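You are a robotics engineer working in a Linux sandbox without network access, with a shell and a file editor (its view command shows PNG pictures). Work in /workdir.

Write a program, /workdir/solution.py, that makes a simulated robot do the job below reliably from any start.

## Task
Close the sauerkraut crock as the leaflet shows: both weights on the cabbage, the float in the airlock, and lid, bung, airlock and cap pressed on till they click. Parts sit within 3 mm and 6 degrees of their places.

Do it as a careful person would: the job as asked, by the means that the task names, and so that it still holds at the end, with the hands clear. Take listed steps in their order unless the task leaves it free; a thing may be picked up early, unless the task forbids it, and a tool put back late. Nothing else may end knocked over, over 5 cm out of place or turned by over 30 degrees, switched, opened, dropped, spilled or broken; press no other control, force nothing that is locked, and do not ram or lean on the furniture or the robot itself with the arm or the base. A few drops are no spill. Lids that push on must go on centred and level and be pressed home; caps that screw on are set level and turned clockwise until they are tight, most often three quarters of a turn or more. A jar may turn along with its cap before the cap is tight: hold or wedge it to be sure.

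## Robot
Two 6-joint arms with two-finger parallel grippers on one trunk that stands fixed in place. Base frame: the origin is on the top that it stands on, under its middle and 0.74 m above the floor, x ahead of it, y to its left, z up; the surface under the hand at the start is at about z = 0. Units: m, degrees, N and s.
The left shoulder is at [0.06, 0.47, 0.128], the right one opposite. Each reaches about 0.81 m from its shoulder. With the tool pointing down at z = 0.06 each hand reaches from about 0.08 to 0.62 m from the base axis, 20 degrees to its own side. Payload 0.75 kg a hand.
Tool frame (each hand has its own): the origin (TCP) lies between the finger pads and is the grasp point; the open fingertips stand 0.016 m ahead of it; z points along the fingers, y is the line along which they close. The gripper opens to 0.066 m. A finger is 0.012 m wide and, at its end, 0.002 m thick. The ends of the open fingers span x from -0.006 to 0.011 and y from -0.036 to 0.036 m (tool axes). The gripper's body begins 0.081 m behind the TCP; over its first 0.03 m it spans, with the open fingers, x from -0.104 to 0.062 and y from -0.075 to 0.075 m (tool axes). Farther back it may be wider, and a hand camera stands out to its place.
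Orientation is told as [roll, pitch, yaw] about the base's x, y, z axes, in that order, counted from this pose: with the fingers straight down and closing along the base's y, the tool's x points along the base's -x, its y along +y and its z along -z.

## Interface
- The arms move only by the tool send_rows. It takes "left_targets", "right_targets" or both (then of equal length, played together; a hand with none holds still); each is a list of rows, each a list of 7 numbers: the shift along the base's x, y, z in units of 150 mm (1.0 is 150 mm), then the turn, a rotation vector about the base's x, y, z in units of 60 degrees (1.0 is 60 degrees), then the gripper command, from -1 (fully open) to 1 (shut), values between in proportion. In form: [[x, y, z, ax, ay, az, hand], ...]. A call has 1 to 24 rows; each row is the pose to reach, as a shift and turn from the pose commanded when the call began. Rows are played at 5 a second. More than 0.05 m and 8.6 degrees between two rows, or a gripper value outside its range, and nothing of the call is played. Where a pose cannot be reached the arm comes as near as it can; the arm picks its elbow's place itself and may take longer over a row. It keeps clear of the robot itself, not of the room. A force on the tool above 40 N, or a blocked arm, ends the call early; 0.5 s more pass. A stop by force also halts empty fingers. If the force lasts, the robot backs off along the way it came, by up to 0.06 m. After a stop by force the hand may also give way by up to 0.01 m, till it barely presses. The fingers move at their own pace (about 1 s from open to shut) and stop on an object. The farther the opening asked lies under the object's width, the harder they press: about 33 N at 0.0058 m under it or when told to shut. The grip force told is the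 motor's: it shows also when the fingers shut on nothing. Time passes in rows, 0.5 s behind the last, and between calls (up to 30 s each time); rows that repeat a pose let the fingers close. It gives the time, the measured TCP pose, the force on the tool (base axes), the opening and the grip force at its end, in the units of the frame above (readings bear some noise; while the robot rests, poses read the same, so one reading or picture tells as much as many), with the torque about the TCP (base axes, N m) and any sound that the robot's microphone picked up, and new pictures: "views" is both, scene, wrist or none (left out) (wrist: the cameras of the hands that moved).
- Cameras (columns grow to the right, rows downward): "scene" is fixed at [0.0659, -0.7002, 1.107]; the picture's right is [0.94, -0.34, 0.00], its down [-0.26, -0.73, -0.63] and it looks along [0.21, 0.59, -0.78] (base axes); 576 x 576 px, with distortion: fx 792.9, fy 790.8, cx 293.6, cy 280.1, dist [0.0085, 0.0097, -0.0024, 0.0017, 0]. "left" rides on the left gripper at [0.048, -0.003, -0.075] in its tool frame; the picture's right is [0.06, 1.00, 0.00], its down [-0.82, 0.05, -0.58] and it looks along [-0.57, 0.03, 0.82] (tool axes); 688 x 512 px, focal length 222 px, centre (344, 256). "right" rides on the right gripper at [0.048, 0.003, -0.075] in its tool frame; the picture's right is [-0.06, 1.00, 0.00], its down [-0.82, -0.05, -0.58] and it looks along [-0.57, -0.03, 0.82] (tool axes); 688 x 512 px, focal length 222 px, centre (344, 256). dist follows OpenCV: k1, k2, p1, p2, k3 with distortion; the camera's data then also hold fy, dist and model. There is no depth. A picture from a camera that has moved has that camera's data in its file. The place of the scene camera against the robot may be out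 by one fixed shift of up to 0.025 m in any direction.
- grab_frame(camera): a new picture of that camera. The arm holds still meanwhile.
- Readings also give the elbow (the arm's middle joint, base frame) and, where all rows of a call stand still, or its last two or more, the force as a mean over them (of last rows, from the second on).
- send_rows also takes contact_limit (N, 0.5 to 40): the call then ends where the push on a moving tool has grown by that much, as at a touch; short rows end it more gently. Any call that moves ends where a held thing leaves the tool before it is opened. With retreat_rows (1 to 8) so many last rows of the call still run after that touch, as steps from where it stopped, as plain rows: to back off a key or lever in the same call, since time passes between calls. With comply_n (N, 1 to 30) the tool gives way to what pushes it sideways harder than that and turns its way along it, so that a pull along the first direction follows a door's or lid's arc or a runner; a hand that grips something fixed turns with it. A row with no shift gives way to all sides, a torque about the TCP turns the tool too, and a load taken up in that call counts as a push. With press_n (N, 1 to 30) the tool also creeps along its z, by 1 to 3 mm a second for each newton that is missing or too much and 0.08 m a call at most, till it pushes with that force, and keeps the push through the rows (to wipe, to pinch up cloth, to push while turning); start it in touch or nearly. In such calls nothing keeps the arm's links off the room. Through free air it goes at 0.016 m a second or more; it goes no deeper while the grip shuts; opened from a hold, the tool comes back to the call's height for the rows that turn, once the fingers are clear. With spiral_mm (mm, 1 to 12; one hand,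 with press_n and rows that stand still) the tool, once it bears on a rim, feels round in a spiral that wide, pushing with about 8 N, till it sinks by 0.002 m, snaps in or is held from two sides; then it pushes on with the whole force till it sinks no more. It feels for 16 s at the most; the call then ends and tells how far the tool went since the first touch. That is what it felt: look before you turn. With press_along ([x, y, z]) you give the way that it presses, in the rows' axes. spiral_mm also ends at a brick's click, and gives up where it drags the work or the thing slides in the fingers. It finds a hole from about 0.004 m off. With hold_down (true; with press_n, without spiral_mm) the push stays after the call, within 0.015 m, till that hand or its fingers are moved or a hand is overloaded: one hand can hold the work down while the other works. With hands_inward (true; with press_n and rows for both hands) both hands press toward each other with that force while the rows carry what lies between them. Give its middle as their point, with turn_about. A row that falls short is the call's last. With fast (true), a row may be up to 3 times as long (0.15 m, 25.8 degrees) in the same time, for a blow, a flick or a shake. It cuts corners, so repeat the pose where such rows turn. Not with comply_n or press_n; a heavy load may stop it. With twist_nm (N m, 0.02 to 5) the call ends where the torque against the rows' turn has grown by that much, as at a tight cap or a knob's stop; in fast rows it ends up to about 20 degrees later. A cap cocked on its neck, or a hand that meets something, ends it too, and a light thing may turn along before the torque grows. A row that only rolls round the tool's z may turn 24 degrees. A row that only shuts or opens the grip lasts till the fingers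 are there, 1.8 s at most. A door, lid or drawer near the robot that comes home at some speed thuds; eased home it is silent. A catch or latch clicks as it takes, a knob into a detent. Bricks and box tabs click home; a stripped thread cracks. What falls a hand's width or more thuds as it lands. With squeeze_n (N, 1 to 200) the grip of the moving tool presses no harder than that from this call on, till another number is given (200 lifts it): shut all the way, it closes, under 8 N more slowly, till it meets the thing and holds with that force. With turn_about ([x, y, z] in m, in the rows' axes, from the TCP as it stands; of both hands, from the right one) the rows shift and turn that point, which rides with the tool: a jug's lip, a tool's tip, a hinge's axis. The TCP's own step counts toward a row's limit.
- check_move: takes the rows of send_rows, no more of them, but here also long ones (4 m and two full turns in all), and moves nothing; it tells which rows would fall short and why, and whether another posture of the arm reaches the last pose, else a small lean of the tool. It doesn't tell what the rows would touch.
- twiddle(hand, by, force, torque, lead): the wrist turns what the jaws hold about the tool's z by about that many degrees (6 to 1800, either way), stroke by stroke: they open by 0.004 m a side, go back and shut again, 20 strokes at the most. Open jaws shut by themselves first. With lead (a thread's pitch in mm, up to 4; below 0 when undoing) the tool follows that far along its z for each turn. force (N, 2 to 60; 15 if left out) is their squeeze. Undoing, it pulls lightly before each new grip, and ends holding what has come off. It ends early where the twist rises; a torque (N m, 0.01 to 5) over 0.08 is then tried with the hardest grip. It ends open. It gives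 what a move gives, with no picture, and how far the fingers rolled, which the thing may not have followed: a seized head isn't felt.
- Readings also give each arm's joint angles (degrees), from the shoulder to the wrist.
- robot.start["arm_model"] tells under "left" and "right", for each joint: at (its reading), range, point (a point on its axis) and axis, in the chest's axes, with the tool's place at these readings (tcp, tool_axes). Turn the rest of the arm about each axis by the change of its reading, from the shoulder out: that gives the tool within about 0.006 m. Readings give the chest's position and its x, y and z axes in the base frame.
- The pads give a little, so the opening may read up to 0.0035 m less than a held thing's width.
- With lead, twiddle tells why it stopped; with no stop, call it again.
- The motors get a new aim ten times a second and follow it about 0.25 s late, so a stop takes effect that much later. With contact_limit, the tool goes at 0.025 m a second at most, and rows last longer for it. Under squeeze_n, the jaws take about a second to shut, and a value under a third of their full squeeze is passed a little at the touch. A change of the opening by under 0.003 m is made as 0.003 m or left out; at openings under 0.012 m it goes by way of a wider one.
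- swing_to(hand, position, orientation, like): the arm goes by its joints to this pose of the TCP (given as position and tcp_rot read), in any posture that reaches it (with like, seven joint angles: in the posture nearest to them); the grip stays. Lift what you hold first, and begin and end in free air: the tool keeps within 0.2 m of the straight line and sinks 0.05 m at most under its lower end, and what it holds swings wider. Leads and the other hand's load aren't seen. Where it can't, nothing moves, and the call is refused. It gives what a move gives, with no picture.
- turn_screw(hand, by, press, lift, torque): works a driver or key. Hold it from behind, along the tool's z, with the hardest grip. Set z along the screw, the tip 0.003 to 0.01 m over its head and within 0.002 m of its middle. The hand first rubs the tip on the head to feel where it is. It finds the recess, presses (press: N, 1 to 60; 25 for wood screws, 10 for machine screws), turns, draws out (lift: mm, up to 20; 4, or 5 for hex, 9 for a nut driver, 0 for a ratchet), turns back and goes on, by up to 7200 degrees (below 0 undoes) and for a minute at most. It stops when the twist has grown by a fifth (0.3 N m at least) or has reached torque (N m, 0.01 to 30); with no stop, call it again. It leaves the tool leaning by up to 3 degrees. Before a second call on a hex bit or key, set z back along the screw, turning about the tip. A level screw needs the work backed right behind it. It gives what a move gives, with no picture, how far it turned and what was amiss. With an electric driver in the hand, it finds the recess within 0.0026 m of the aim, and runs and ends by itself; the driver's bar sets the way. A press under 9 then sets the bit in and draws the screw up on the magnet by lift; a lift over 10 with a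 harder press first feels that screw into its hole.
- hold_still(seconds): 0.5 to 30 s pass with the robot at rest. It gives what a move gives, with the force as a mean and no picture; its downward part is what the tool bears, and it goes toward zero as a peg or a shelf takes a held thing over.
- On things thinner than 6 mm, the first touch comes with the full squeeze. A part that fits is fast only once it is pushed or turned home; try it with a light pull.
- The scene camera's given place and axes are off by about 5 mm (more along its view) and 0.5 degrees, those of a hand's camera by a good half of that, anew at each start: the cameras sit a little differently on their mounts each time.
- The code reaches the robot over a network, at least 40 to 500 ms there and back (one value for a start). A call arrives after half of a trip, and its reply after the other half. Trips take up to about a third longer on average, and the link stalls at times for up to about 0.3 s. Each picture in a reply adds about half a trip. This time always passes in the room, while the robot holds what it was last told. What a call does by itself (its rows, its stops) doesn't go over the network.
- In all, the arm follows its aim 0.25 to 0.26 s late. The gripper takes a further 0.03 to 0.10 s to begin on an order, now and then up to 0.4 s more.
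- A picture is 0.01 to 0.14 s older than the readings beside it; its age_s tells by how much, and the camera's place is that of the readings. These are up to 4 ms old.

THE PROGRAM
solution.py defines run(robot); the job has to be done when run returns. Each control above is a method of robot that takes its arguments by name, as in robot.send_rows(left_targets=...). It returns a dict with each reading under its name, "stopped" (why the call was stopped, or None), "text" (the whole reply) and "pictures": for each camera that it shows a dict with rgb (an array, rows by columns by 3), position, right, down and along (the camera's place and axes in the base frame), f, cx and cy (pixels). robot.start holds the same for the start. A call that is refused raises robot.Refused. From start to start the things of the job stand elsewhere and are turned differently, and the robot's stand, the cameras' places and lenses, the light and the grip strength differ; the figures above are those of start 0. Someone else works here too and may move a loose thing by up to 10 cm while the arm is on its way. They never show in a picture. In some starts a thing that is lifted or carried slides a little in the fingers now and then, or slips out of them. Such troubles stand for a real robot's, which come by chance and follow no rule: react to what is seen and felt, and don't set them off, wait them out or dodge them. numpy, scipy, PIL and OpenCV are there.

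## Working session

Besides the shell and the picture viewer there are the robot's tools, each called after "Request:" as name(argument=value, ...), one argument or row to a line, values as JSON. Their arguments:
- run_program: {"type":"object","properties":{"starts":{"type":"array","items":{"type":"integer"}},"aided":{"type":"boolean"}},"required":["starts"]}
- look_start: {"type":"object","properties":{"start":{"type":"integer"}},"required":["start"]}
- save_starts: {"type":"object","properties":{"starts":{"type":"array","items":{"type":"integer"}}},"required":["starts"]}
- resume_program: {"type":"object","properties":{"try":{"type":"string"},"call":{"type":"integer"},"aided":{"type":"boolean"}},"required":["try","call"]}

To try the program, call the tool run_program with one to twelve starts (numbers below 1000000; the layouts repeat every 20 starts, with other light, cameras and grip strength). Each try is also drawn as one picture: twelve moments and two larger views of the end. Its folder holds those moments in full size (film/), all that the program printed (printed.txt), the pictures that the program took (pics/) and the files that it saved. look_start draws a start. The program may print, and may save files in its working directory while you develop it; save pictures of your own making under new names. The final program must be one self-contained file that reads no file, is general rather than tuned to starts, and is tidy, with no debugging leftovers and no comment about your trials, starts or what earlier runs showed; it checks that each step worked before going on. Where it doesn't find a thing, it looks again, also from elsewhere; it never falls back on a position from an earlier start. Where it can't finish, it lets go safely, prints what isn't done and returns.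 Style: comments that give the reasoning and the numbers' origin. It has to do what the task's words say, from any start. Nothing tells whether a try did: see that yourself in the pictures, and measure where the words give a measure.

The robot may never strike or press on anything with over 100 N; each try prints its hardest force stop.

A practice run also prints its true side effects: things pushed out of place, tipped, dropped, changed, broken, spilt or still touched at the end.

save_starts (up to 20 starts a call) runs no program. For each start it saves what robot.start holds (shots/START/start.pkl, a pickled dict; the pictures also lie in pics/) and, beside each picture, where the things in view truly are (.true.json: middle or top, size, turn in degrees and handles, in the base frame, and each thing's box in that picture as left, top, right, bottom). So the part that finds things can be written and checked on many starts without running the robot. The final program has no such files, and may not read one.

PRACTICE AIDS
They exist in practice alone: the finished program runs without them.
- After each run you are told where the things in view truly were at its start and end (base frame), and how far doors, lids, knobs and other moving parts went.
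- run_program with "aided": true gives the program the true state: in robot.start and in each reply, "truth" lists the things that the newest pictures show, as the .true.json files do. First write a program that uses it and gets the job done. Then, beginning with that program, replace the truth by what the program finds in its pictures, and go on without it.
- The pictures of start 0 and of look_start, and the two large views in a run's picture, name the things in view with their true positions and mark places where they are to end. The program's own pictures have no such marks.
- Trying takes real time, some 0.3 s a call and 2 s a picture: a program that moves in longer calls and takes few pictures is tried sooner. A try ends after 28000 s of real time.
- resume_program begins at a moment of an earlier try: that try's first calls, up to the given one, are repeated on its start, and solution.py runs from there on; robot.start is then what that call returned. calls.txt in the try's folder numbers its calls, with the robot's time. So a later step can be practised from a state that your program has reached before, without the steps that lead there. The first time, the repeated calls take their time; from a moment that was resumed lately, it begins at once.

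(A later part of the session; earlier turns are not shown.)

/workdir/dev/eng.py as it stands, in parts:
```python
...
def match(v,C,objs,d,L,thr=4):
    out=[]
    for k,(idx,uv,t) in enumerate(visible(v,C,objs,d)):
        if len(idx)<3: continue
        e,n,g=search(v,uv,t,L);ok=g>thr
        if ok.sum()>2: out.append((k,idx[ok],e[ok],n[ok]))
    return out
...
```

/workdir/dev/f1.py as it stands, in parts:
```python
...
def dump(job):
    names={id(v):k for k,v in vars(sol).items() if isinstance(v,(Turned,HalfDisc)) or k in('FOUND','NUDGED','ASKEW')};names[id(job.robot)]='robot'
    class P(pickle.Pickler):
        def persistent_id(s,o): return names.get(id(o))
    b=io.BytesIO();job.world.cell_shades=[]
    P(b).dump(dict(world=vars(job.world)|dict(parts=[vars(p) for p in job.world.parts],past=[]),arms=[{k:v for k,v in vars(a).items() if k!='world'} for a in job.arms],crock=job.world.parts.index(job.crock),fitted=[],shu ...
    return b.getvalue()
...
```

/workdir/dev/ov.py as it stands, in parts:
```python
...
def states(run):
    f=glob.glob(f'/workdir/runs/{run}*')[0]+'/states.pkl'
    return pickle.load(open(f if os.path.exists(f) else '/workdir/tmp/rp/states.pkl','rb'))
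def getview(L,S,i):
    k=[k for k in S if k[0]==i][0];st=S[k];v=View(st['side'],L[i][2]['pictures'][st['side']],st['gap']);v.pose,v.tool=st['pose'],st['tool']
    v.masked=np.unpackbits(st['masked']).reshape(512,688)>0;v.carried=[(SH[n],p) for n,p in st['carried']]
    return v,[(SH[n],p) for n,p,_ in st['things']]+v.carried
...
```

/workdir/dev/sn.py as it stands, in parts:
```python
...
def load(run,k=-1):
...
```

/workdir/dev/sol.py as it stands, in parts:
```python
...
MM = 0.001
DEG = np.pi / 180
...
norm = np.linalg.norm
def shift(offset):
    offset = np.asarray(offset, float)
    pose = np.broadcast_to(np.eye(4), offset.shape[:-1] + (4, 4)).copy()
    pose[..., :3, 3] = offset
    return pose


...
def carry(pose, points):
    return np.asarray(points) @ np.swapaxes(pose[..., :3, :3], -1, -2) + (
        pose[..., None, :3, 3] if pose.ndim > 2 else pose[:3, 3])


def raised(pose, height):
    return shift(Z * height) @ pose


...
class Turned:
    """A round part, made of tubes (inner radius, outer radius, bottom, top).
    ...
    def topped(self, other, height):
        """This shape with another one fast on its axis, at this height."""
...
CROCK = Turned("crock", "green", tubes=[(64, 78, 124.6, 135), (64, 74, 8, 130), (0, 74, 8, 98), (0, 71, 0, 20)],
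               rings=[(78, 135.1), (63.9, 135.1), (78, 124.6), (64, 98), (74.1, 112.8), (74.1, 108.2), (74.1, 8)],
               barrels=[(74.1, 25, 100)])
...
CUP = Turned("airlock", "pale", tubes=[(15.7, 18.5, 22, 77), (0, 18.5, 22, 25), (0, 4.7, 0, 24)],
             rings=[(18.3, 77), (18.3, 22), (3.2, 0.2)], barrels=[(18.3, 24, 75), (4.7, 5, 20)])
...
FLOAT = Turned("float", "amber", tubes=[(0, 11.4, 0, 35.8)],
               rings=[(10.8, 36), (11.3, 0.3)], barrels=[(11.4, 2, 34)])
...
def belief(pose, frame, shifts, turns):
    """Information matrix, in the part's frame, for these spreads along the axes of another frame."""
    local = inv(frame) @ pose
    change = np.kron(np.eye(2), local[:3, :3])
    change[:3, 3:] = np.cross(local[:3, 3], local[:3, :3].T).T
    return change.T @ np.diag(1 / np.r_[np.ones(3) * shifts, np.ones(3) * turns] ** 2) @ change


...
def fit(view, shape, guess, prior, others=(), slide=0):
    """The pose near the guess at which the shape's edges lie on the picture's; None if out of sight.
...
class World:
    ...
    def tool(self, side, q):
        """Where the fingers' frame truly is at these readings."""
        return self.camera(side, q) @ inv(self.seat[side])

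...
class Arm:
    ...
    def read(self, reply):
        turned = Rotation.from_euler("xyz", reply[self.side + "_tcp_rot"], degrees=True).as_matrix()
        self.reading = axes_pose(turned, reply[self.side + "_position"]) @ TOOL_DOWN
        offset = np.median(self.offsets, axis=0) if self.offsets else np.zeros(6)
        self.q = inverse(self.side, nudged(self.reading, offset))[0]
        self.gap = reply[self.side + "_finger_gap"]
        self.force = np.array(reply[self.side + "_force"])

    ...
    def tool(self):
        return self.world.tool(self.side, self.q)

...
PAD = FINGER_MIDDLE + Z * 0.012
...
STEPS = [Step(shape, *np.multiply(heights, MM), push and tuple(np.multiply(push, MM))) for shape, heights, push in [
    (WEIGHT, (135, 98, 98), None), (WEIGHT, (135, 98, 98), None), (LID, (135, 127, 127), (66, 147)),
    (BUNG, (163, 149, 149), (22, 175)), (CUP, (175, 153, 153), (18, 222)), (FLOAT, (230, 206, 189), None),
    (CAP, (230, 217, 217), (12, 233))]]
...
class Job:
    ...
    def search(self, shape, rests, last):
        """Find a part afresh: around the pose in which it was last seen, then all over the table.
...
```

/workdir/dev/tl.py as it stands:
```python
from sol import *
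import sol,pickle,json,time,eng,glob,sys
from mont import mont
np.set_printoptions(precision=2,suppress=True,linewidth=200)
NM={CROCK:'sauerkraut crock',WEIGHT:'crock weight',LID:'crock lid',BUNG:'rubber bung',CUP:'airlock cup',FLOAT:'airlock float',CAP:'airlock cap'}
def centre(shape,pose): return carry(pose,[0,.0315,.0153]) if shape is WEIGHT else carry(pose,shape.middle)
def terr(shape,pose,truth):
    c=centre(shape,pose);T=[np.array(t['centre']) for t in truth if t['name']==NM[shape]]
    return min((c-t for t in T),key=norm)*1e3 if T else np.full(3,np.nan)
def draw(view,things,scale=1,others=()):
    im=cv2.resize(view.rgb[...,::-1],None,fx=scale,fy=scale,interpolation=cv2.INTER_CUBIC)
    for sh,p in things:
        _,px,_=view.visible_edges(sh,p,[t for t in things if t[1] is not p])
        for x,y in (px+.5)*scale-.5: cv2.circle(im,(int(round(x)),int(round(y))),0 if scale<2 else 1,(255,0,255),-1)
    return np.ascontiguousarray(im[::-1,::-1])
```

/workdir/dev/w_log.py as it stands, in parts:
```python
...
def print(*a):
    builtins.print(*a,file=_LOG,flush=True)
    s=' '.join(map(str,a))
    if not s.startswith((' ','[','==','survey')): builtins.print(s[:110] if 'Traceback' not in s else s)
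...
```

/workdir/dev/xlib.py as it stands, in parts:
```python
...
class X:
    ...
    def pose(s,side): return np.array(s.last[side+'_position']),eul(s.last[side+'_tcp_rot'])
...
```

```bash
cd /workdir/dev; sed -n 290,530p src/70_job.py; cat w_log.py; cat w_drop.py
```

```text
    def goals_for(self, step):
        """The poses in which to let the part go.  The first weight may be turned any way; the second faces it."""
        if step.shape is not WEIGHT:
            return [self.on_axis(step.release)]
        if self.fitted:
            return [self.on_axis(step.release) @ turn(2, yaw_of(self.fitted[0].pose) + np.pi)]
        return self.on_axis(step.release) @ SPINS

    def loose(self, shape):
        return [part for part in self.world.parts if part.shape is shape and part not in self.fitted]

    def sits(self, part, step, within):
        """Whether a part lies within this distance of its place, and within the task's 6 degrees less a margin."""
        facing = step.shape is WEIGHT and self.fitted and part is not self.fitted[0]
        yaw = yaw_of(self.fitted[0].pose) + np.pi if facing else yaw_of(part.pose)
        miss = between(part.pose @ shift(part.shape.middle),
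                       self.on_axis(step.seat) @ turn(2, yaw) @ shift(part.shape.middle))
        return (length_of(miss) < [within, 5 * DEG]).all()

    def plan_for(self, step):
        goals, parts = self.goals_for(step), self.loose(step.shape)
        # One that lies amiss in the crock is in the way of the other.
        parts = [part for part in parts if part.middle[2] > CABBAGE][:1] or parts
        options = [self.planner.plans(part, HOLDS[step.shape], goals) for part in parts]
        if len(options) == 2:
            # The turn of the first weight has to suit the second too.
            costs = np.minimum([[plan.cost for plan in plans] for plans in options], 2 * AWKWARD)
            totals = 1.01 * costs + np.roll(costs[::-1], len(goals) // 2, axis=1)
            return sum(options, [])[totals.argmin()]
        return min(options[0], key=lambda plan: plan.cost)

    def vantage(self, arm, hover):
        """A pose beside this one from which the crock shows past the lid.  The hand tilts only if it has to."""
        ways, tilts = np.tile(SPINS[::3, :3, 0], (3, 1)), np.repeat([0, -25 * DEG, 25 * DEG], len(SPINS[::3]))
        tools = shift(0.18 * ways + np.outer(abs(np.sin(tilts)), Z) * LID.radius) @ hover @ turn(1, tilts)
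        room = self.planner.room_for(carry(tools @ arm.in_hand, np.vstack(LID.pieces))).min(-1)
        costs = self.planner.effort(arm, tools, arm.gap) + 10 * abs(tilts) + 100 * (room < 0.025)
        view = copy.copy(self.view)
        for index, tool in enumerate(tools):
            view.tool, view.pose = tool, tool @ self.world.seat[arm.side]
            costs[index] += 2000 / (1 + view.in_sight(CROCK, self.crock.pose, [(LID, tool @ arm.in_hand)]))
        return tools[costs.argmin()] if np.isfinite(costs.min()) else hover

    def wrong_end(self, arm):
        """Note that the load's closed end is down, and return the setback that this is."""
        arm.in_hand = end_for_end(arm.in_hand, arm.load.shape.middle)
        arm.load.pose = arm.tool @ arm.in_hand
        return Setback(f"the {arm.load.shape.name} is upside down")

    def insert(self, arm, step, goal):
        """Bring the load over its seat, lower it in and, if it is a push fit, press it home."""
        part, clicks, release = arm.load, arm.clicks, goal[2, 3] - self.crock.pose[2, 3]

        def over(height, aside=(0, 0)):
            """The tool's pose with the load at this height, and this far off the axis along the camera's view."""
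            tool = self.on_axis(height) @ turn(2, yaw_of(goal)) @ inv(arm.in_hand)
            across = tool[:3, 1] * [1, 1, 0]
            return shift(aside[0] * np.cross(across, Z) + aside[1] * across) @ tool

        wanted = [self.crock]
        if step.shape is LID:
            # The lid hides the crock once it is over it, so the last look at the crock is from beside it.
            self.go_to(arm, self.vantage(arm, over(step.mouth + 0.045)))
            self.look(arm, wanted.pop())
        self.go_to(arm, over(step.mouth + 0.04))
        self.look(arm, *wanted)
        # A weight passes the rim a little towards the crock's middle, where it has room to spare.
        inset = shift(-2 * MM * goal[:3, 1] * (step.shape is WEIGHT))
        entered = max(release + 2.5 * MM, step.mouth - 0.012)
        for probe in PROBES:
            arm.lower(inset @ over(step.mouth + 7 * MM, probe), arm.in_hand[:3, 3], step=9 * MM)
            self.look(arm, *wanted)
            depth = step.mouth - entered - arm.lower(inset @ over(entered, probe), arm.in_hand[:3, 3])
            if depth > 3 * MM:
                break
            arm.rise(0.025)
        else:
            raise self.wrong_end(arm) if step.shape is CAP else Setback(f"the {step.shape.name} keeps catching on an edge")
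        short = arm.lower(over(release, probe), arm.in_hand[:3, 3], within=2 * MM if step.push else MM)
        if step.shape is FLOAT and abs(release + short - TUBE_TOP) < 4 * MM < short:
            raise self.wrong_end(arm)  # only the open end goes over the airlock's inner tube
        if short > 4 * MM and not step.push:
            raise Setback(f"the {step.shape.name} doesn't go all the way in")
        if step.push and arm.clicks == clicks:
            arm.set_gap(0)
            arm.press(PAD, short + 4 * MM)
        if step.push and arm.clicks > clicks:
            self.fasten(part, step)
            self.let_go(arm)
            self.look(arm, self.crock)
        else:
            self.leave(arm, self.on_axis(step.seat) @ turn(2, yaw_of(goal)), ASKEW if step.push else NUDGED)

    def push_home(self, part, step):
        """Press on a part with the fingertips, which can push harder than the pads can hold."""
        gap, height = step.push
        leans = np.arange(-40, 41, 10) * DEG
        # A leaning finger bears with a corner of its end.
        spots = FINGER_MIDDLE + FINGER_TIP * Z + np.outer(np.sign(leans) * PAD_ASIDE, X)
        tools = self.on_axis(height) @ SPINS[:, None] @ aimed(np.zeros(3), 0, leans) @ shift(-spots)
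        costs = np.array([self.planner.effort(arm, tools, gap, [self.crock, part]) for arm in self.arms])
        if not np.isfinite(costs.min()):
            raise Setback(f"neither hand can press on the {step.shape.name}")
        side, spin, lean = np.unravel_index(costs.argmin(), costs.shape)
        arm, grip = self.arms[side], inv(self.crock.pose) @ tools[spin, lean]
        arm.set_gap(OPEN_GAP)
        self.go_to(arm, raised(self.crock.pose @ grip, 0.04))
        self.look(arm, self.crock, part)
        arm.set_gap(gap)
        clicks = arm.clicks
        short = arm.lower(self.crock.pose @ grip, spots[lean])
        if arm.clicks == clicks and short < 0.01:
            arm.press(spots[lean], short + 6 * MM, shove=True)
        if arm.clicks == clicks:
            raise Setback(f"the {step.shape.name} doesn't click")
        self.world.remove(part)
        self.fasten(part, step)
        arm.rise(0.045)
        arm.set_gap(OPEN_GAP)
        self.look(arm, self.crock)

    def fasten(self, part, step):
        """A part that has clicked is one with the crock from now on, and what it covers can be forgotten."""
        self.world.remove(self.crock)
        for covered in set(self.fitted) & set(self.world.parts):
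            self.world.remove(covered)
        self.crock.shape = self.crock.shape.topped(part.shape, step.seat)
        self.crock.restart(levelled(self.crock.shape, self.crock.pose, [np.eye(4)]), NUDGED)
        self.world.add(self.crock)
        self.fitted.append(part)

    def find_all(self, step):
        """Make sure that the crock and the parts for this step are known."""
        if self.crock not in self.world.parts:
            self.find_crock()
        held = sum(bool(arm.load) for arm in self.arms)
        while len(self.loose(step.shape)) + held < STEPS[len(self.fitted):].count(step):
            floor = step.seat if step.shape in (WEIGHT, LID) else LID_TOP
            rests = [raised(rest, height) for height in (0, floor) for rest in RESTS[step.shape]
                     if not (upturned(rest) and step.shape in ALIKE_AT_BOTH_ENDS)]
            rests.append(raised(resting(step.shape, UPRIGHT), step.seat))
            self.search(step.shape, rests, self.last_seen.get(step.shape, self.on_axis(step.seat)))

    def fetch(self, step):
        """Take a part for this step; or, where that is awkward, first lay it somewhere better."""
        goals, plan = self.goals_for(step), self.plan_for(step)
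        relay = self.planner.relay(plan.part, goals) if plan.cost > AWKWARD else plan
        if not np.isfinite(min(plan.cost, relay.cost)):
            raise Setback(f"neither hand can take the {step.shape.name} to its place")
        if relay.cost < plan.cost:
            self.take(relay)
            self.look(relay.arm)
            self.set_aside(relay.arm, [relay.goal])
        else:
            self.take(plan)
            self.chosen = plan.goal

    def attempt(self, step, tries):
        """Get one move further with a step, from whatever state things are in."""
        self.find_all(step)
        arm = next((arm for arm in self.arms if arm.load), None)
        if arm:
            self.look(arm)
            goals = [self.chosen] if step.shape is WEIGHT and not self.fitted else self.goals_for(step)
            goal = self.best_goal(arm, goals, min(6 * MM, step.mouth - step.release - 6 * MM))
            tries["insert"] += 1
            # After two goes in vain, a fresh grip may do better.
            if goal is None or tries["insert"] > 2:
                return self.set_aside(arm, self.planner.spare_places(arm.load))
            return self.insert(arm, step, goal)
        tries["insert"] = 0
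        for part in self.loose(step.shape):
            # Once it is down, only a weight has room to lie more than the task's 3 mm off its place.
            if self.sits(part, step, 2.6 * MM if step.shape is WEIGHT else 6 * MM):
                if not step.push:
                    return self.fitted.append(part)
                if tries["push"] < 2:
                    tries["push"] += 1
                    return self.push_home(part, step)
        tries["push"] = 0
        return self.fetch(step)

    def recover(self, setback):
        """Note what is missing, and get the hands clear of what went wrong."""
        if isinstance(setback, Missing) and setback.part in self.world.parts:
            self.last_seen[setback.part.shape] = setback.part.pose
            self.world.remove(setback.part)
        for arm in filter(self.away, self.arms):
            self.planner.shunned.append(arm.tool)
            arm.send([arm.aim] * 3)
            if arm.load and arm.gap < arm.width / 2:
                self.last_seen[arm.load.shape], arm.load = arm.tool @ arm.in_hand, None
            if not arm.load and arm.grip == 1:
                arm.set_gap(arm.gap + RELEASE)
            arm.rise(np.clip(CLEAR_HEIGHT - arm.tool[2, 3], 0, 0.04))
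            if not arm.load:
                arm.set_gap(OPEN_GAP)

    def persist(self, action, done, limit):
        """Repeat an action, recovering from its setbacks, until it is done or clearly in vain."""
        setbacks = Counter()
        for _ in range(limit):
            if done() or max(setbacks.values(), default=0) > REPEATS:
                break
            try:
                if self.setback:
                    self.recover(self.setback)
                self.setback = None
                action()
            except (Setback, np.linalg.LinAlgError) as setback:
                print(f"Setback: {setback}")
                setbacks[str(setback)] += 1
                self.setback = setback
        return done()

    def withdraw(self):
        """Lay down what is still held, and park both hands."""
        for arm in self.arms:
            if arm.load:
                self.set_aside(arm, self.planner.spare_places(arm.load))
        for arm in self.arms:
            self.park(arm)

    def work(self):
        self.persist(self.survey, lambda: self.world.parts, 3)
        for number, step in enumerate(STEPS):
            tries = Counter()
            if not self.persist(lambda: self.attempt(step, tries), lambda: len(self.fitted) > number, ATTEMPTS):
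                break
        clear = self.persist(self.withdraw, lambda: not any(arm.load or self.away(arm) for arm in self.arms), 4)
        left = [step.shape.name for step in STEPS[len(self.fitted):]]
        print(f"Not done: {', '.join(left)}." if left else "The crock is closed.")
        if not clear:
            print("Not done: getting both hands empty and clear.")


def run(robot):
    Job(robot).work()

import pickle, time, traceback, builtins, sys
_LOG=open('detail.txt','w')
def print(*a):
    builtins.print(*a,file=_LOG,flush=True)
    s=' '.join(map(str,a))
    if not s.startswith((' ','[','==','survey')): builtins.print(s[:110] if 'Traceback' not in s else s)
np.set_printoptions(precision=1,suppress=True,linewidth=200)
NM={CROCK:'sauerkraut crock',WEIGHT:'crock weight',LID:'crock lid',BUNG:'rubber bung',CUP:'airlock cup',FLOAT:'airlock float',CAP:'airlock cap'}
def centre(shape,pose): return carry(pose,[0,.0315,.0153]) if shape is WEIGHT else carry(pose,shape.middle)
class Rec:
    def __init__(s,robot):
        s.r=robot;s.start=robot.start;s.Refused=robot.Refused;s.log=[];s.truth=[];s.last=robot.start;s.rec('start',{},robot.start)
    def rec(s,name,kw,rep):
        d={k:v for k,v in rep.items() if k!='pictures'}
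        d['pictures']={c:dict(p) for c,p in rep.get('pictures',{}).items()}
        for c,p in d['pictures'].items(): p['rgb']=cv2.imencode('.png',np.ascontiguousarray(p['rgb'][...,::-1]),[cv2.IMWRITE_PNG_COMPRESSION,1])[1]
        s.log.append((name,kw,d))
        if 'time_s' in rep: s.last=rep
        if rep.get('truth') and d['pictures']:
            names={t['name'] for t in rep['truth']};s.truth=rep['truth']+[t for t in s.truth if t['name'] not in names]
        ex=[l for l in rep['text'].split('\n') if name!='grab_frame' and name!='start' and not l.startswith(('left_','right_','time_s','chest','left joints','right joints','truth','stops so far','head pan','stopped in'))]
        if ex or rep.get('stopped'): print(f'  [{len(s.log)-1}] {name}:',rep.get('stopped'),ex)
    def __getattr__(s,name):
        def f(**kw):
            rep=getattr(s.r,name)(**kw);s.rec(name,kw,rep);return rep
        return f
    def err(s,shape,pose):
        if shape.name=='crock': shape=CROCK
        c=centre(shape,pose);T=[t for t in s.truth if t['name']==NM[shape]]
        if not T: return ''
        t=min(T,key=lambda t:norm(c-t['centre']));return f"err{(c-t['centre'])*1e3} tilt {lean_of(pose)/DEG:.1f}/{t['tilt']}"
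    def save(s): pickle.dump(s.log,open('log.pkl','wb'))
def fmt(tw): return f'{tw[:3]*1e3}mm {tw[3:]/DEG}deg'
_look=Job.look
def look(self,arm,*wanted):
    before=arm.in_hand;R=self.robot
    try: return _look(self,arm,*wanted)
    finally:
        s=f'[{len(R.log)-1}] t{R.last["time_s"]:.0f} look {arm.side[0]} gap {arm.gap*1e3:.1f}'
        for p in wanted: s+=f' | {p.shape.name} {R.err(p.shape,p.pose)} sup {LAST.get(p) and round(LAST[p].support,2)}'
        if arm.load: s+=f' | held {arm.load.shape.name} {R.err(arm.load.shape,arm.tool@arm.in_hand)} sup {self._sup:.2f} slid {fmt(to_twist(inv(before)@arm.in_hand))}'
        print(s)
Job.look=look
LAST={}
_take=Job.take
def take(self,plan):
    print('== take',plan.part.shape.name,plan.arm.side,'ENDS'*(plan.hold is BY_ENDS),round(plan.cost,1),'lean',round(lean_of(plan.part.pose@plan.grasp@TOOL_DOWN)/DEG),'at',np.round(plan.part.middle*1e3),'to',np.round(plan.goal[:3,3]*1e3));_take(self,plan)
Job.take=take
_sits=Job.sits
def sits(self,part,step,w):
    r=_sits(self,part,step,w)
    if part.pose[2,3]>.05: print('   sits',part.shape.name,r,fmt(between(self.on_axis(step.seat),part.pose)))
    return r
Job.sits=sits
_refit=Job.refit_load
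def refit(self,arm,view):
    self._sup=0;r=_refit(self,arm,view);self._sup=r.support;return r
Job.refit_load=refit
_glide=Arm.glide
def glide(self,tool,*a,**k):
    _glide(self,tool,*a,**k)
    if norm(between(tool,self.tool)[:3])>.008: print(f'   glide miss {fmt(between(tool,self.tool))} F{self.force}')
Arm.glide=glide
_lower=Arm.lower
def lower(self,tool,spot,*a,**k):
    n=len(self.robot.log);tr=[];_s=self.send
    def send(*aa,**kk):
        r=_s(*aa,**kk);tr.append(between(tool@shift(spot),self.tool@shift(spot))[:3]*1e3);return r
    self.send=send;m0=between(tool@shift(spot),self.tool@shift(spot))
    try: r=_lower(self,tool,spot,*a,**k)
    finally: del self.send
    print(f'   lower {r*1e3:.1f} from {m0[:3]*1e3} via',*tr,f'ang {between(tool,self.tool)[3:]/DEG} F{self.force}');return r
Arm.lower=lower
_press=Arm.press
def press(self,spot,*a,**k):
    t0=self.tool@shift(spot);_s=self.send
    def send(*aa,**kk):
        r=_s(*aa,**kk);print(f'     press {fmt(between(t0,self.tool@shift(spot)))} F{self.force} gap {self.gap*1e3:.1f}');return r
    self.send=send
    try: return _press(self,spot,*a,**k)
    finally: del self.send
Arm.press=press
def report(job):
    for p in job.world.parts: print('  ',p.shape.name,np.round(p.middle*1e3),len(p.sightings),job.robot.err(p.shape,p.pose))
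    e=job.world.errors;sd=np.sqrt(np.diag(job.world.covariance))
    for s in SIDES:
        i=UNKNOWNS[s];print('  ',s,'dq',np.round(e[i][:6]/DEG,2).tolist(),'sd',np.round(sd[i][:6]/DEG,2).tolist(),'mount',fmt(e[i][6:12]),'base',e[i][12:]*1e3,round(job.world.seat_support[s],2))
STATES={}
_update=World.update
def update(self,view,parts):
    r=_update(self,view,parts);LAST.update(r)
    if hasattr(view,'call'): STATES[view.call]=dict(side=view.side,pose=view.pose,tool=view.tool,gap=view.gap,masked=np.packbits(view.masked),things=[(p.shape.name+(str(round(p.shape.height*1e3)) if p.shape.name=='crock' else ''),p.pose,r.get(p) and (r[p].support,r[p].seen)) for p in self.parts],carried=[(s.name,p) for s,p in view.carried])
    return r
World.update=update
_view_of=Job.view_of
def view_of(self,arm,picture):
    v=_view_of(self,arm,picture);v.call=(len(self.robot.log)-1,arm.side);return v
Job.view_of=view_of
_save=Rec.save
def save(s): _save(s);pickle.dump(STATES,open('states.pkl','wb'))
Rec.save=save

_survey=Job.survey
def survey(self):
    t=time.process_time();_survey(self);print('survey cpu',round(time.process_time()-t),self.robot.last['time_s']);report(self)
Job.survey=survey
_relocate=Job.relocate
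def relocate(self,part,pose):
    print('   relocate',part.shape.name,fmt(between(part.pose,pose)));_relocate(self,part,pose)
Job.relocate=relocate
_search=Job.search
def search(self,*a,**k):
    n=len(self.robot.log);p=_search(self,*a,**k);print(f'   found [{n}..{len(self.robot.log)-1}]',p.shape.name,'level' if p.level else 'askew',np.round(p.middle*1e3),self.robot.err(p.shape,p.pose));return p
Job.search=search
_push=Job.push_home
def push_home(self,part,step):
    print('== push',part.shape.name);builtins.print('push',part.shape.name);_push(self,part,step)
Job.push_home=push_home
_aside=Job.set_aside
def set_aside(self,arm,places):
    print('== aside',arm.load.shape.name);builtins.print('aside',arm.load.shape.name);_aside(self,arm,places)
Job.set_aside=set_aside
_insert=Job.insert
def insert(self,arm,step,goal):
    t=goal@inv(arm.in_hand);print('== insert',step.shape.name,'at',round(goal[2,3]*1e3,1),'q',np.round(self.world.joints(arm.side,t)[0]/DEG),'lean',round(lean_of(t@TOOL_DOWN)/DEG));_insert(self,arm,step,goal)
Job.insert=insert
SNAPS=open('snaps.pkl','wb')
def snapshot(job):
    import io
    names={id(v):k for k,v in globals().items() if isinstance(v,(Turned,HalfDisc)) or k in('FOUND','NUDGED','ASKEW')};names[id(job.robot)]='robot'
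    class P(pickle.Pickler):
        def persistent_id(s,o): return names.get(id(o))
    b=io.BytesIO()
    P(b).dump(dict(world=vars(job.world)|dict(parts=[vars(p) for p in job.world.parts],past=[],cell_shades=[],room=job.world.room.astype(np.float32)),arms=[{k:(vars(v) if k=='load' and v else v) for k,v in vars(a).items() if k not in('world',)} for a in job.arms],
        crock=job.world.parts.index(job.crock) if job.crock in job.world.parts else None,fitted=[job.world.parts.index(p) if p in job.world.parts else None for p in job.fitted],shunned=job.planner.shunned))
    return b.getvalue()
_attempt=Job.attempt
def attempt(self,step,tries):
    sh=self.crock.shape;self.crock.shape=CROCK
    try: pickle.dump((len(self.robot.log)-1,snapshot(self)),SNAPS);SNAPS.flush()
    except Exception as e: print('   snapshot',repr(e))
    self.crock.shape=sh;return _attempt(self,step,tries)
Job.attempt=attempt
_run=run
def run(robot):
    R=Rec(robot)
    try:
        _run(R);print('END MB',__import__('resource').getrusage(0).ru_maxrss//1024,'cpu',round(time.process_time()),'t',R.last['time_s'],'calls',len(R.log))
    except Exception: print(traceback.format_exc())
    finally: R.save()

# ---- practice only: let the load go at a random moment of the carry
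_rng=np.random.default_rng(int(time.time()*1e3)%2**31);DROP={'row':None,'n':{}}
P_DROP={WEIGHT:.3,LID:.35,BUNG:.7,CUP:.6,FLOAT:.7,CAP:.7}
_take2=Job.take
def take2(self,plan):
    DROP['row']=None;_take2(self,plan);sh=plan.part.shape
    if DROP['n'].get(sh,0)<1 and _rng.random()<P_DROP[sh]: DROP['row']=int(_rng.integers(1,38))
Job.take=take2
_send2=Arm.send
def send2(self,aims,**o):
    if not self.load or DROP['row'] is None or sys._getframe(1).f_code.co_name!='follow': return _send2(self,aims,**o)
    k=DROP['row']
    if k+3>len(aims): DROP['row']=max(0,k-len(aims));return _send2(self,aims,**o)
    DROP['row']=None;sh=self.load.shape;DROP['n'][sh]=DROP['n'].get(sh,0)+1
    j=max(0,k-20);r=_send2(self,aims[:j],**o) if j else None
    if r: return r
    batch=np.array(aims[j:k+3]);rows=between(forward(self.side,self.aim),forward(self.side,batch))/ROW_UNITS
    g=np.ones(len(rows));g[-3:]=max(-1,1-2*(self.width+.012)/OPEN_GAP)
    g[-5:-3]=g[-1] if len(g)>4 else 1
    rep=self.robot.send_rows(**{self.side+'_targets':np.c_[rows,g].tolist()},views='none');self.read(rep);self.aim=self.q if rep['stopped'] else batch[-1]
    self.grip=float(g[-1]);_send2(self,[self.aim]*5);self.grip=1.;_send2(self,[self.aim]*6)
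    print('DROP',sh.name,'at',np.round(carry(self.tool@self.in_hand,sh.middle)*1e3),'tilt',round(lean_of(self.tool@self.in_hand)/DEG))
    return 'the held thing left the tool'
Arm.send=send2
```

```bash
cd /workdir/dev; cat u4.py; echo ------; cat u3.py; echo -----; cat u5.py; echo ----; cat sn.py; cat ed.py; ls ../runs | tail -50 | tr '\n' ' '; df -h /workdir | tail -1
```

```text
from sn import *
import ov,os,re
A=[]
for r in sorted(glob.glob('/workdir/runs/02[4-7]*')):
    if not os.path.exists(r+'/states.pkl'): continue
    t=open(r+'/detail.txt').read().split('\n');run=r.split('/')[-1]
    calls=[int(re.match(r'\[(\d+)\]',a).group(1)) for a,b in zip(t,t[1:]) if re.search(r'gap 6.* \| float',a) and ('sits float' in b or "float isn't" in b)]
    if not calls: continue
    L=pickle.load(open(r+'/log.pkl','rb'));S=ov.states(run);i=calls[-1]
    prev=max(k for k in S if k[0]<i);st=S[prev];T=lambda j:{t['name']:t for t in L[j][2].get('truth',[])}
    if not st['carried']: continue
    ac=st['tool'][:3,1]*[1,1,0];ac/=norm(ac);al=np.cross(ac,Z);F=np.array([al,ac,Z])
    if al@(st['tool'][:3,3]-st['pose'][:3,3])<0: F[0]*=-1
    cr=[p for n,p,_ in st['things'] if n.startswith('crock')][0];fl=st['carried'][0][1]
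    bel=carry(fl,FLOAT.middle)-carry(cr,Z*.192);a=T(prev[0]);tr=np.subtract(a['airlock float']['centre'],a['airlock cup']['centre'])
    ends=[(np.subtract(T(j)['airlock float']['centre'],T(j)['airlock cup']['centre']),T(j)['airlock float']['tilt']) for j in range(i,len(L)) if L[j][2]['pictures'] and {'airlock float','airlock cup'}<=set(T(j))]
    print(run,prev[1][0],'lean',round(lean_of(st['tool']@TOOL_DOWN)/DEG),'bel-true',F@(bel-tr)*1e3,'after',F@ends[0][0]*1e3,ends[0][1],'last',ends[-1][0]*1e3,ends[-1][1])
    A.append(np.r_[F@(bel-tr),F@ends[0][0]]*1e3)
print(np.mean(A,0),np.std(A,0))
------
from sn import *
import ov,os,re
for r in sorted(glob.glob('/workdir/runs/02[4-7]*')):
    if not os.path.exists(r+'/states.pkl'): continue
    t=open(r+'/detail.txt').read().split('\n');run=r.split('/')[-1]
    calls=[int(re.match(r'\[(\d+)\]',a).group(1)) for a,b in zip(t,t[1:]) if re.search(r'gap 6.* \| float',a) and ('sits float' in b or "float isn't" in b)]
    if not calls: continue
    L=pickle.load(open(r+'/log.pkl','rb'));S=ov.states(run)
    for i in calls:
        for p in L[i][2]['pictures'].values(): p['rgb']=cv2.imdecode(p['rgb'],1)[...,::-1].copy()
        v,th=ov.getview(L,S,i);pose=[p for s,p in th if s is FLOAT][0];oth=[(s,p) for s,p in th if s is not FLOAT];s=f'{run} {i} lean {lean_of(v.tool@TOOL_DOWN)/DEG:.0f}'
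        cr=[p for s_,p in th if s_.name=='crock'][0];pose=shift(carry(cr,Z*.189))
        for o in ([],oth):
            f=fit(v,FLOAT,pose,belief(pose,shift(carry(pose,FLOAT.middle)),*NUDGED),o,12)
            s+=f' | {f.support:.2f} n{f.seen:.0f} {(f.pose[:3,3]-pose[:3,3])*1e3}' if f else ' | None'
        T={t['name']:np.array(t['centre']) for t in L[i][2]['truth']}
        print(s,'true',(T['airlock float']-T['airlock cup'])*1e3 if 'airlock float' in T and 'airlock cup' in T else None)
-----
from sn import *
import ov
ims=[]
for run,i in (('027_start305',411),('027_start300',352)):
    L=eng.loadlog(run);S=ov.states(run);v,th=ov.getview(L,S,i);cr=[p for s,p in th if s.name=='crock'][0]
    G=np.moveaxis(np.mgrid[-.025:.025:.0001,-.025:.025:.0001,0:1],0,-1)[:,:,0]+Z*.222
    px,_=v.project(G,cr);im=cv2.remap(v.rgb,px[...,0].astype('f4'),px[...,1].astype('f4'),cv2.INTER_CUBIC)[...,::-1].copy()
    for r in (50,60,70): 
        for a in np.arange(0,6.3,.4): cv2.circle(im,(int(250+r*np.cos(a)),int(250+r*np.sin(a))),1,(255,0,255),-1)
    ims.append(im)
cv2.imwrite('/workdir/tmp/m.png',np.hstack(ims))
----
from tl import *
import io
class Stub:
    class Refused(Exception): pass
def snaps(run):
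    f=open(glob.glob(f'/workdir/runs/{run}*')[0]+'/snaps.pkl','rb');out=[]
    while f.peek(1):
        x=pickle.load(f);out+=x if isinstance(x,list) else [x]
    return out
def load(run,k=-1):
    call,b=snaps(run)[k]
    class U(pickle.Unpickler):
        def persistent_load(s,n): return None if n=='robot' else getattr(sol,n)
    d=U(io.BytesIO(b)).load();job=Job.__new__(Job);w=job.world=World();vars(w).update(d['world'])
    def part(v): p=Part.__new__(Part);vars(p).update(v);return p
    w.parts=[part(v) for v in w.parts];job.arms=[]
    for a in d['arms']:
        arm=Arm.__new__(Arm);vars(arm).update(a);arm.world=w;arm.load=arm.load and part(arm.load);job.arms.append(arm)
    job.planner=Planner(w,job.arms);job.planner.shunned=d['shunned'];job.crock=w.parts[d['crock']]
    job.fitted=[w.parts[i] if i is not None else Part(CAP,np.eye(4),FOUND) for i in d['fitted']]
    for st in STEPS[:len(job.fitted)]:
        if st.push: job.crock.shape=job.crock.shape.topped(st.shape,st.seat)
    job.call=call;return job
def roommap(job):
    w=job.world;im=np.zeros(w.bare.shape+(3,),np.uint8);im[w.bare]=(200,200,200);H=(w.room<0).sum(2);im[H>0]=np.stack([0*H,np.clip(H*12,0,255),0*H+255],-1)[H>0]
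    im=cv2.resize(im,None,fx=5,fy=5,interpolation=cv2.INTER_NEAREST)
    for p in w.parts:
        i,j=((p.middle-TABLE[0,0])[:2]/CELL*5+2.5).astype(int);cv2.circle(im,(j,i),int(p.shape.radius/CELL*5),(255,0,0),1)
    return np.ascontiguousarray(im[::-1,::-1])
def sub(f,a,b):
    f='/workdir/dev/'+f;s=open(f).read();assert s.count(a)==1,(f,a,s.count(a));open(f,'w').write(s.replace(a,b))
def between(f,a,b,new):
    f='/workdir/dev/'+f;s=open(f).read();i=s.index(a);j=s.index(b,i);open(f,'w').write(s[:i]+new+s[j:])
025_start302 025_start303 025_start304 025_start305 025_start306 025_start307 025_start308 025_start309 025_start311 025_start317 026_start328 026_start330 026_start331 026_start332 026_start333 026_start334 026_start335 026_start336 026_start338 026_start339 026_start348 026_start351 027_start300 027_start304 027_start305 027_start307 027_start333 027_start334 027_start336 027_start339 S00 S01 S02 S03 S04 S05 S06 S07 S08 S09 S10 S11 S12 S13 S14 S15 S16 S17 S18 S19 /dev/vda        252G   13G   69G  16% /
```

```bash
cd /workdir/runs; ls 026_start3* -d; d=$(ls -d 026_start3* | head -1); ls $d; grep -n -A14 "insert float" $d/detail.txt | cut -c1-330
```

```text
026_start328
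026_start330
026_start331
026_start332
026_start333
026_start334
026_start335
026_start336
026_start338
026_start339
026_start348
026_start351
calls.txt
detail.txt
film
film.png
log.pkl
pics
printed.txt
snaps.pkl
solution.py
states.pkl
110:== insert float at 206.2 q [-27.  -8.  96.  -5.  76.  25.] lean 16
111-[278] t651 look l gap 22.1 | crock err[-3.   2.2 -0.3] tilt 0.3/0 sup 0.92 | held float err[-1.2  1.4 -1.8] tilt 0.2/1 sup 0.85 slid [-0.1 -0.1 -0.1]mm [-0.1  0.2 -0. ]deg
112-   lower 0.2 from [-0.8  0.7 34.1] via [-0.5  0.8 26.9] [-1.4  0.5 19.7] [-0.1 -0.2 10.8] [0.5 0.6 1.6] [-0.4 -0.4  0.2] ang [ 0.1  0.3 -0.2] F[ 5.6 -3.   3. ]
113-[284] t660 look l gap 22.1 | crock err[-2.9  2.3 -0.3] tilt 0.2/0 sup 0.89 | held float err[-0.6  1.5 -1.7] tilt 0.4/1 sup 0.89 slid [-0.1 -0.   0.1]mm [-0.   0.1 -0. ]deg
114-   lower 0.7 from [-0.3 -0.2 19.2] via [-0.9  0.  12.3] [1.  0.6 6.1] [-0.1  0.7  0.7] ang [0.1 0.2 0.2] F[ 5.7 -2.5  2.3]
115-   lower -0.8 from [-0.1  0.7 12.7] via [0.2 0.4 5.6] [-0.4  0.   2.7] [ 0.4 -0.5  1.2] [-0.2  0.  -0.8] ang [-0.1  0.3 -0. ] F[ 4.6 -3.   2.7]
116-[295] t682 look l gap 66.1 | float err[-1.6  0.6  0.1] tilt 0.0/0 sup None
117-Setback: the float isn't where it was
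118-   found [299..323] float level [381. 291. 207.] err[-2.1  1.7 -0.2] tilt 0.1/0
119-   sits float True [-0.6  1.1 -0.3]mm [ 0.1  0.1 -0. ]deg
120-== take cap right  8.9 lean 15 at [ 482. -248.    8.] to [250.  20.   0.]
121-[326] t776 look r gap 66.1 | cap err[ 0.2  2.  -0.4] tilt 0.2/0 sup 0.99
122-[328] t779 look r gap 66.1 | cap err[ 0.3  2.  -0.4] tilt 0.2/0 sup 0.99
123-   lower -0.2 from [ 0.4 -1.9 28.2] via [-0.6  0.6 23.2] [-0.2  0.9 14.2] [-0.3 -0.1  5.6] [-0.3 -0.1  1.1] [-0.1  0.2 -0.2] ang [-0.4 -0.  -0. ] F[-0.1 -0.1  2.5]
124-[337] t796 look r gap 42.5 | held cap err[ 0.7  2.4 -0.2] tilt 0.9/1 sup 0.95 slid [ 0.1 -0.  -0. ]mm [-0. -0. -0.]deg
```

```bash
cd /workdir/dev; time python u4.py 2>&1 | cut -c1-170
```

```text
024_start209 l lean 28 bel-true [ 2.09  0.39 -3.24] after [ 2.79 -1.49 15.  ] 0 last [ 1.  2. 15.] 0
024_start210 l lean 15 bel-true [ 0.78  1.11 -1.21] after [-0.34 -0.94 15.  ] 0 last [-1.  1. 15.] 0
024_start212 l lean 29 bel-true [-0.23  0.49 -1.21] after [ 0.  0. 15.] 0 last [ 0.  0. 15.] 0
024_start214 l lean 37 bel-true [-1.09 -0.33  0.89] after [-0.86 -0.51 15.  ] 0 last [ 0.  1. 15.] 0
024_start216 r lean 31 bel-true [ 1.19 -0.16 -1.37] after [-1.75 -0.98 15.  ] 0 last [ 0. -2. 15.] 0
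024_start233 l lean 29 bel-true [-0.24  0.33  0.41] after [ 0.13 -1.41 15.  ] 0 last [ 1.  1. 15.] 0
024_start248 l lean 16 bel-true [ 1.01  1.65 -1.19] after [-1.73 -1.   15.  ] 0 last [-2.  0. 15.] 0
024_start255 l lean 23 bel-true [ 0.03  0.6  -1.09] after [ 0.8  -0.59 15.  ] 0 last [ 0. -1. 15.] 0
024_start259 l lean 45 bel-true [ 1.26 -1.22 -0.69] after [ 0.  0. 15.] 0 last [ 0.  0. 15.] 0
024_start278 l lean 23 bel-true [ 0.21  0.54 -1.36] after [-2.17 -0.54 15.  ] 0 last [-2.  1. 15.] 0
025_start300 l lean 15 bel-true [ 0.41 -0.66  2.11] after [ 0.19  0.98 15.  ] 0 last [-1.  0. 15.] 0
025_start301 l lean 31 bel-true [ 0.62  1.15 -0.82] after [-0.47 -0.88 15.  ] 0 last [-1.  0. 15.] 0
025_start302 l lean 16 bel-true [ 0.58  1.8  -0.6 ] after [-0.95  0.32 15.  ] 0 last [ 0.  1. 15.] 0
025_start303 l lean 16 bel-true [ 0.34  0.11 -1.89] after [-1.4  -0.21 15.  ] 0 last [-1.  2. 15.] 0
025_start304 l lean 24 bel-true [ 0.85  0.86 -0.7 ] after [-0.92 -1.78 15.  ] 0 last [-2.  0. 15.] 0
025_start305 l lean 23 bel-true [ 0.74 -0.46 -1.26] after [-0.96  0.29 15.  ] 0 last [ 0.  1. 15.] 0
025_start306 l lean 39 bel-true [-1.27  0.6  -0.33] after [ 0.84  0.54 15.  ] 0 last [ 0. -1. 15.] 0
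025_start307 l lean 23 bel-true [ 0.37  0.24 -0.71] after [-2.22 -0.3  15.  ] 0 last [-1.  2. 15.] 0
025_start309 l lean 23 bel-true [ 0.63 -0.1  -0.71] after [-1.38 -0.32 15.  ] 0 last [-1.  1. 15.] 0
025_start311 l lean 30 bel-true [ 0.73  0.48 -0.5 ] after [-1.25 -0.66 15.  ] 0 last [-1.  1. 15.] 0
025_start317 r lean 43 bel-true [0.41 0.15 0.3 ] after [-0.12 -1.41 15.  ] 0 last [ 1. -1. 15.] 0
026_start328 l lean 16 bel-true [ 2.13  0.78 -1.85] after [-2.18  0.5  15.  ] 0 last [-1.  1. 15.] 0
026_start330 l lean 13 bel-true [-0.52  1.03  0.1 ] after [ 1.83 -0.8  15.  ] 0 last [ 0. -2. 15.] 0
026_start331 l lean 31 bel-true [ 0.34  1.33 -0.38] after [-0.46 -0.89 15.  ] 0 last [-1.  0. 15.] 0
026_start332 l lean 30 bel-true [-0.68  1.17 -0.09] after [ 1.28 -1.54 15.  ] 0 last [ 0.  2. 15.] 0
026_start334 r lean 45 bel-true [ 0.81  0.13 -0.35] after [ 0.94  0.33 15.  ] 0 last [ 0.  1. 15.] 0
026_start335 l lean 23 bel-true [ 0.49 -0.25 -1.22] after [-1.35 -0.42 15.  ] 0 last [-1.  1. 15.] 0
026_start336 r lean 31 bel-true [ 0.83  0.22 -1.41] after [-1.36  0.38 15.  ] 0 last [ 0. -1. 15.] 0
026_start338 l lean 15 bel-true [ 0.06 -0.05 -0.94] after [ 0.  0. 15.] 0 last [ 0.  0. 15.] 0
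026_start339 l lean 44 bel-true [-0.12 -0.14 -0.28] after [-0.5  -0.87 15.  ] 0 last [-1.  0. 15.] 0
026_start348 l lean 15 bel-true [ 0.49  0.71 -1.36] after [-0.51 -2.18 15.  ] 0 last [-2. -1. 15.] 0
026_start351 l lean 31 bel-true [ 1.22  0.78 -0.8 ] after [-0.9  -1.78 15.  ] 0 last [-2.  0. 15.] 0
027_start300 l lean 39 bel-true [ 1.04 -0.76  0.07] after [ 0.  0. 15.] 0 last [ 0.  0. 15.] 0
027_start304 l lean 23 bel-true [ 0.93  0.63 -1.24] after [-0.92 -1.78 15.  ] 0 last [-2.  0. 15.] 0
027_start305 r lean 48 bel-true [ 0.37  0.59 -0.28] after [-0.34  0.94 15.  ] 0 last [ 0.  0. 15.] 0
027_start333 l lean 32 bel-true [ 1.76  2.28 -3.27] after [ 0.12 -1.41 15.  ] 0 last [ 1.  1. 15.] 0
027_start336 r lean 23 bel-true [ 0.18  1.08 -1.26] after [-1.29 -0.57 15.  ] 0 last [-1. -1. 15.] 0
[ 0.51  0.46 -0.8  -0.47 -0.57 15.  ] [0.73 0.72 0.96 1.09 0.8  0.  ]
real	0m2.683s
user	0m2.143s
sys	0m0.543s
```

```bash
cd /workdir/dev; cp -r src src_v6; cat > u6.py <<'E'
from sn import *
import ov,os,re
C=[]
for r in sorted(glob.glob('/workdir/runs/02[4-7]*')):
    if not os.path.exists(r+'/states.pkl'): continue
    t=open(r+'/detail.txt').read().split('\n');run=r.split('/')[-1]
    calls=[int(re.match(r'\[(\d+)\]',a).group(1)) for a in t if re.search(r'\| crock.*held float',a)]
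    if not calls: continue
    L=pickle.load(open(r+'/log.pkl','rb'));S=ov.states(run)
    for i in calls[-2:]:
        for p in L[i][2]['pictures'].values(): p['rgb']=cv2.imdecode(p['rgb'],1)[...,::-1].copy()
        T={t['name']:np.array(t['centre']) for t in L[i][2]['truth']}
        if not {'airlock float','airlock cup'}<=set(T): continue
        v,th=ov.getview(L,S,i);st=[S[k] for k in S if k[0]==i][0]
        cr=[p for n,p,_ in st['things'] if n.startswith('crock')][0];fl=st['carried'][0][1]
        C.append((run,i,v,cr,fl,T))
pickle.dump(C,open('/workdir/tmp/fl.pkl','wb'));print(len(C))
E
python u6.py; cat > u7.py <<'E'
from sn import *
C=pickle.load(open('/workdir/tmp/fl.pkl','rb'))
for top,tz,bot,bar in [(10.8,36,11.3,11.4),(10.7,36,11.2,11.3),(10.6,36,11.1,11.2),(10.8,35.8,11.3,11.3),(10.7,35.8,11.2,11.3),(11,35.8,11.3,11.3),(11.2,35.8,11.3,11.3),(10.4,36,11.3,11.3)]:
    F_=Turned("float","amber",tubes=[(0,bar,0,35.8)],rings=[(top,tz),(bot,.3)],barrels=[(bar,2,34)]);A=[]
    for run,i,v,cr,fl,T in C:
        ac=v.tool[:3,1]*[1,1,0];ac/=norm(ac);al=np.cross(ac,Z);F=np.array([al,ac,Z])
        if al@(v.tool[:3,3]-v.pose[:3,3])<0: F[0]*=-1
        f=fit(v,F_,fl,belief(fl,v.tool@shift(PAD),2*MM,.3*DEG),[],3)
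        e=carry(f.pose,F_.middle)-carry(cr,Z*.192)-(T['airlock float']-T['airlock cup'])
        A.append(np.r_[F@e*1e3,f.support*10,(carry(f.pose,F_.middle)-T['airlock float'])[2]*1e3])
    print(top,tz,bot,bar,np.round(np.median(A,0),2).tolist(),np.round(np.std(A,0),2).tolist())
E
python u7.py
```

```text
74
10.8 36 11.3 11.4 [0.52, 0.54, -0.96, 9.62, -0.64] [0.82, 0.77, 1.05, 0.42, 1.11]
10.7 36 11.2 11.3 [0.23, 0.52, -0.62, 9.62, -0.26] [0.81, 0.76, 0.96, 0.41, 1.01]
10.6 36 11.1 11.2 [-0.13, 0.5, -0.33, 9.61, 0.07] [0.82, 0.76, 0.88, 0.4, 0.94]
10.8 35.8 11.3 11.3 [0.32, 0.52, -0.62, 9.6, -0.29] [0.8, 0.77, 1.03, 0.47, 1.09]
10.7 35.8 11.2 11.3 [0.04, 0.51, -0.34, 9.6, 0.01] [0.81, 0.76, 0.96, 0.39, 1.01]
11 35.8 11.3 11.3 [0.56, 0.53, -1.06, 9.2, -0.72] [0.83, 0.77, 1.28, 0.52, 1.35]
11.2 35.8 11.3 11.3 [0.73, 0.56, -1.25, 8.82, -0.88] [0.86, 0.78, 1.67, 0.65, 1.74]
10.4 36 11.3 11.3 [-0.03, 0.5, -0.18, 9.64, 0.18] [0.79, 0.75, 1.0, 0.37, 1.02]
```

```bash
cd /workdir/dev; cat > u7.py <<'E'
from sn import *
C=pickle.load(open('/workdir/tmp/fl.pkl','rb'))
F_=Turned("float","amber",tubes=[(0,11.3,0,35.8)],rings=[(10.6,35.8),(11.2,.3)],barrels=[(11.3,2,34)]);A=[];B=[]
sh=CROCK
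for st in STEPS[2:5]: sh=sh.topped(st.shape,st.seat)
for run,i,v,cr,fl,T in C:
    ac=v.tool[:3,1]*[1,1,0];ac/=norm(ac);al=np.cross(ac,Z);F=np.array([al,ac,Z])
    if al@(v.tool[:3,3]-v.pose[:3,3])<0: F[0]*=-1
    f=fit(v,F_,fl,belief(fl,v.tool@shift(PAD),2*MM,.3*DEG),[],3)
    e=carry(f.pose,F_.middle)-carry(cr,Z*.192)-(T['airlock float']-T['airlock cup'])
    cup=raised(cr,.153)
    g=fit(v,CUP,cup,belief(cup,cup,(3*MM,3*MM,.3*MM),.2*DEG),[(FLOAT,fl)],3)
    e2=carry(f.pose,F_.middle)-carry(g.pose,Z*.039)-(T['airlock float']-T['airlock cup'])
    A.append(np.r_[F@e*1e3,e[:2]*1e3,F@e2*1e3,v.side=='left',np.arctan2(ac[1],ac[0])/DEG,(T['airlock cup']-T['sauerkraut crock'])[:2]*1e3 if 'sauerkraut crock' in T else (0,0),g.support])
A=np.array(A);np.set_printoptions(precision=2,suppress=True,linewidth=200)
print(A.mean(0));print(A.std(0));print(A[A[:,8]==0].mean(0))
print(A[0::2].mean(0));print(A[1::2].mean(0));print(A[1::2].std(0))
for lo in range(-180,180,45):
    m=(A[:,9]>lo)&(A[:,9]<=lo+45)
    if m.any(): print(lo,m.sum(),A[m].mean(0))
E
python u7.py
```

```text
Traceback (most recent call last):
  File "/workdir/dev/u7.py", line 13, in <module>
    e2=carry(f.pose,F_.middle)-carry(g.pose,Z*.039)-(T['airlock float']-T['airlock cup'])
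                                     ^^^^^^
AttributeError: 'NoneType' object has no attribute 'pose'
```

```bash
cd /workdir/dev; sed -i 's/e2=carry(f.pose,F_.middle)-carry(g.pose,Z\*.039)/e2=carry(f.pose,F_.middle)-carry(g.pose if g else cup,Z*.039)/; s/,g.support\]/,g.support if g else 0]/' u7.py; python u7.py; python ov.py 026_start328 278,284,295 3 1.0 2>&1 | tail -2
```

```text
[ 0.    0.48 -0.02 -0.03  0.32  0.13  0.26 -0.42  0.84  7.01  0.    0.    0.94]
[ 0.79  0.75  0.85  0.94  0.66  0.74  0.62  0.91  0.37 95.88  0.    0.    0.12]
[ -0.01   0.53  -0.05  -0.43   0.3    0.16   0.5   -0.7    0.   145.59   0.     0.     0.96]
[ 0.01  0.51 -0.03 -0.1   0.32  0.15  0.28 -0.49  0.84  7.02  0.    0.    0.97]
[-0.01  0.45 -0.    0.03  0.32  0.11  0.23 -0.35  0.84  7.    0.    0.    0.92]
[ 0.74  0.69  0.83  0.85  0.64  0.73  0.64  0.89  0.37 95.82  0.    0.    0.16]
-180 12 [   0.37    0.63    0.57   -1.02    0.64    0.09    0.1     0.56    1.   -152.71    0.      0.      0.92]
-135 6 [  -0.11    0.25    0.29   -0.1    -0.25   -0.11    0.37    0.27    1.   -126.82    0.      0.      0.79]
0 38 [-0.08  0.44 -0.19  0.36  0.27  0.17  0.16 -0.71  1.   27.61  0.    0.    0.96]
45 6 [-0.07  0.61 -0.33  0.28  0.6   0.09  0.57 -0.68  1.   52.71  0.    0.    0.96]
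90 2 [ -0.13   0.56  -0.48  -0.32   0.48   0.19   0.53  -0.95   0.   110.94   0.     0.     0.98]
135 10 [  0.01   0.52   0.04  -0.45   0.27   0.16   0.49  -0.66   0.   152.52   0.     0.     0.96]
```

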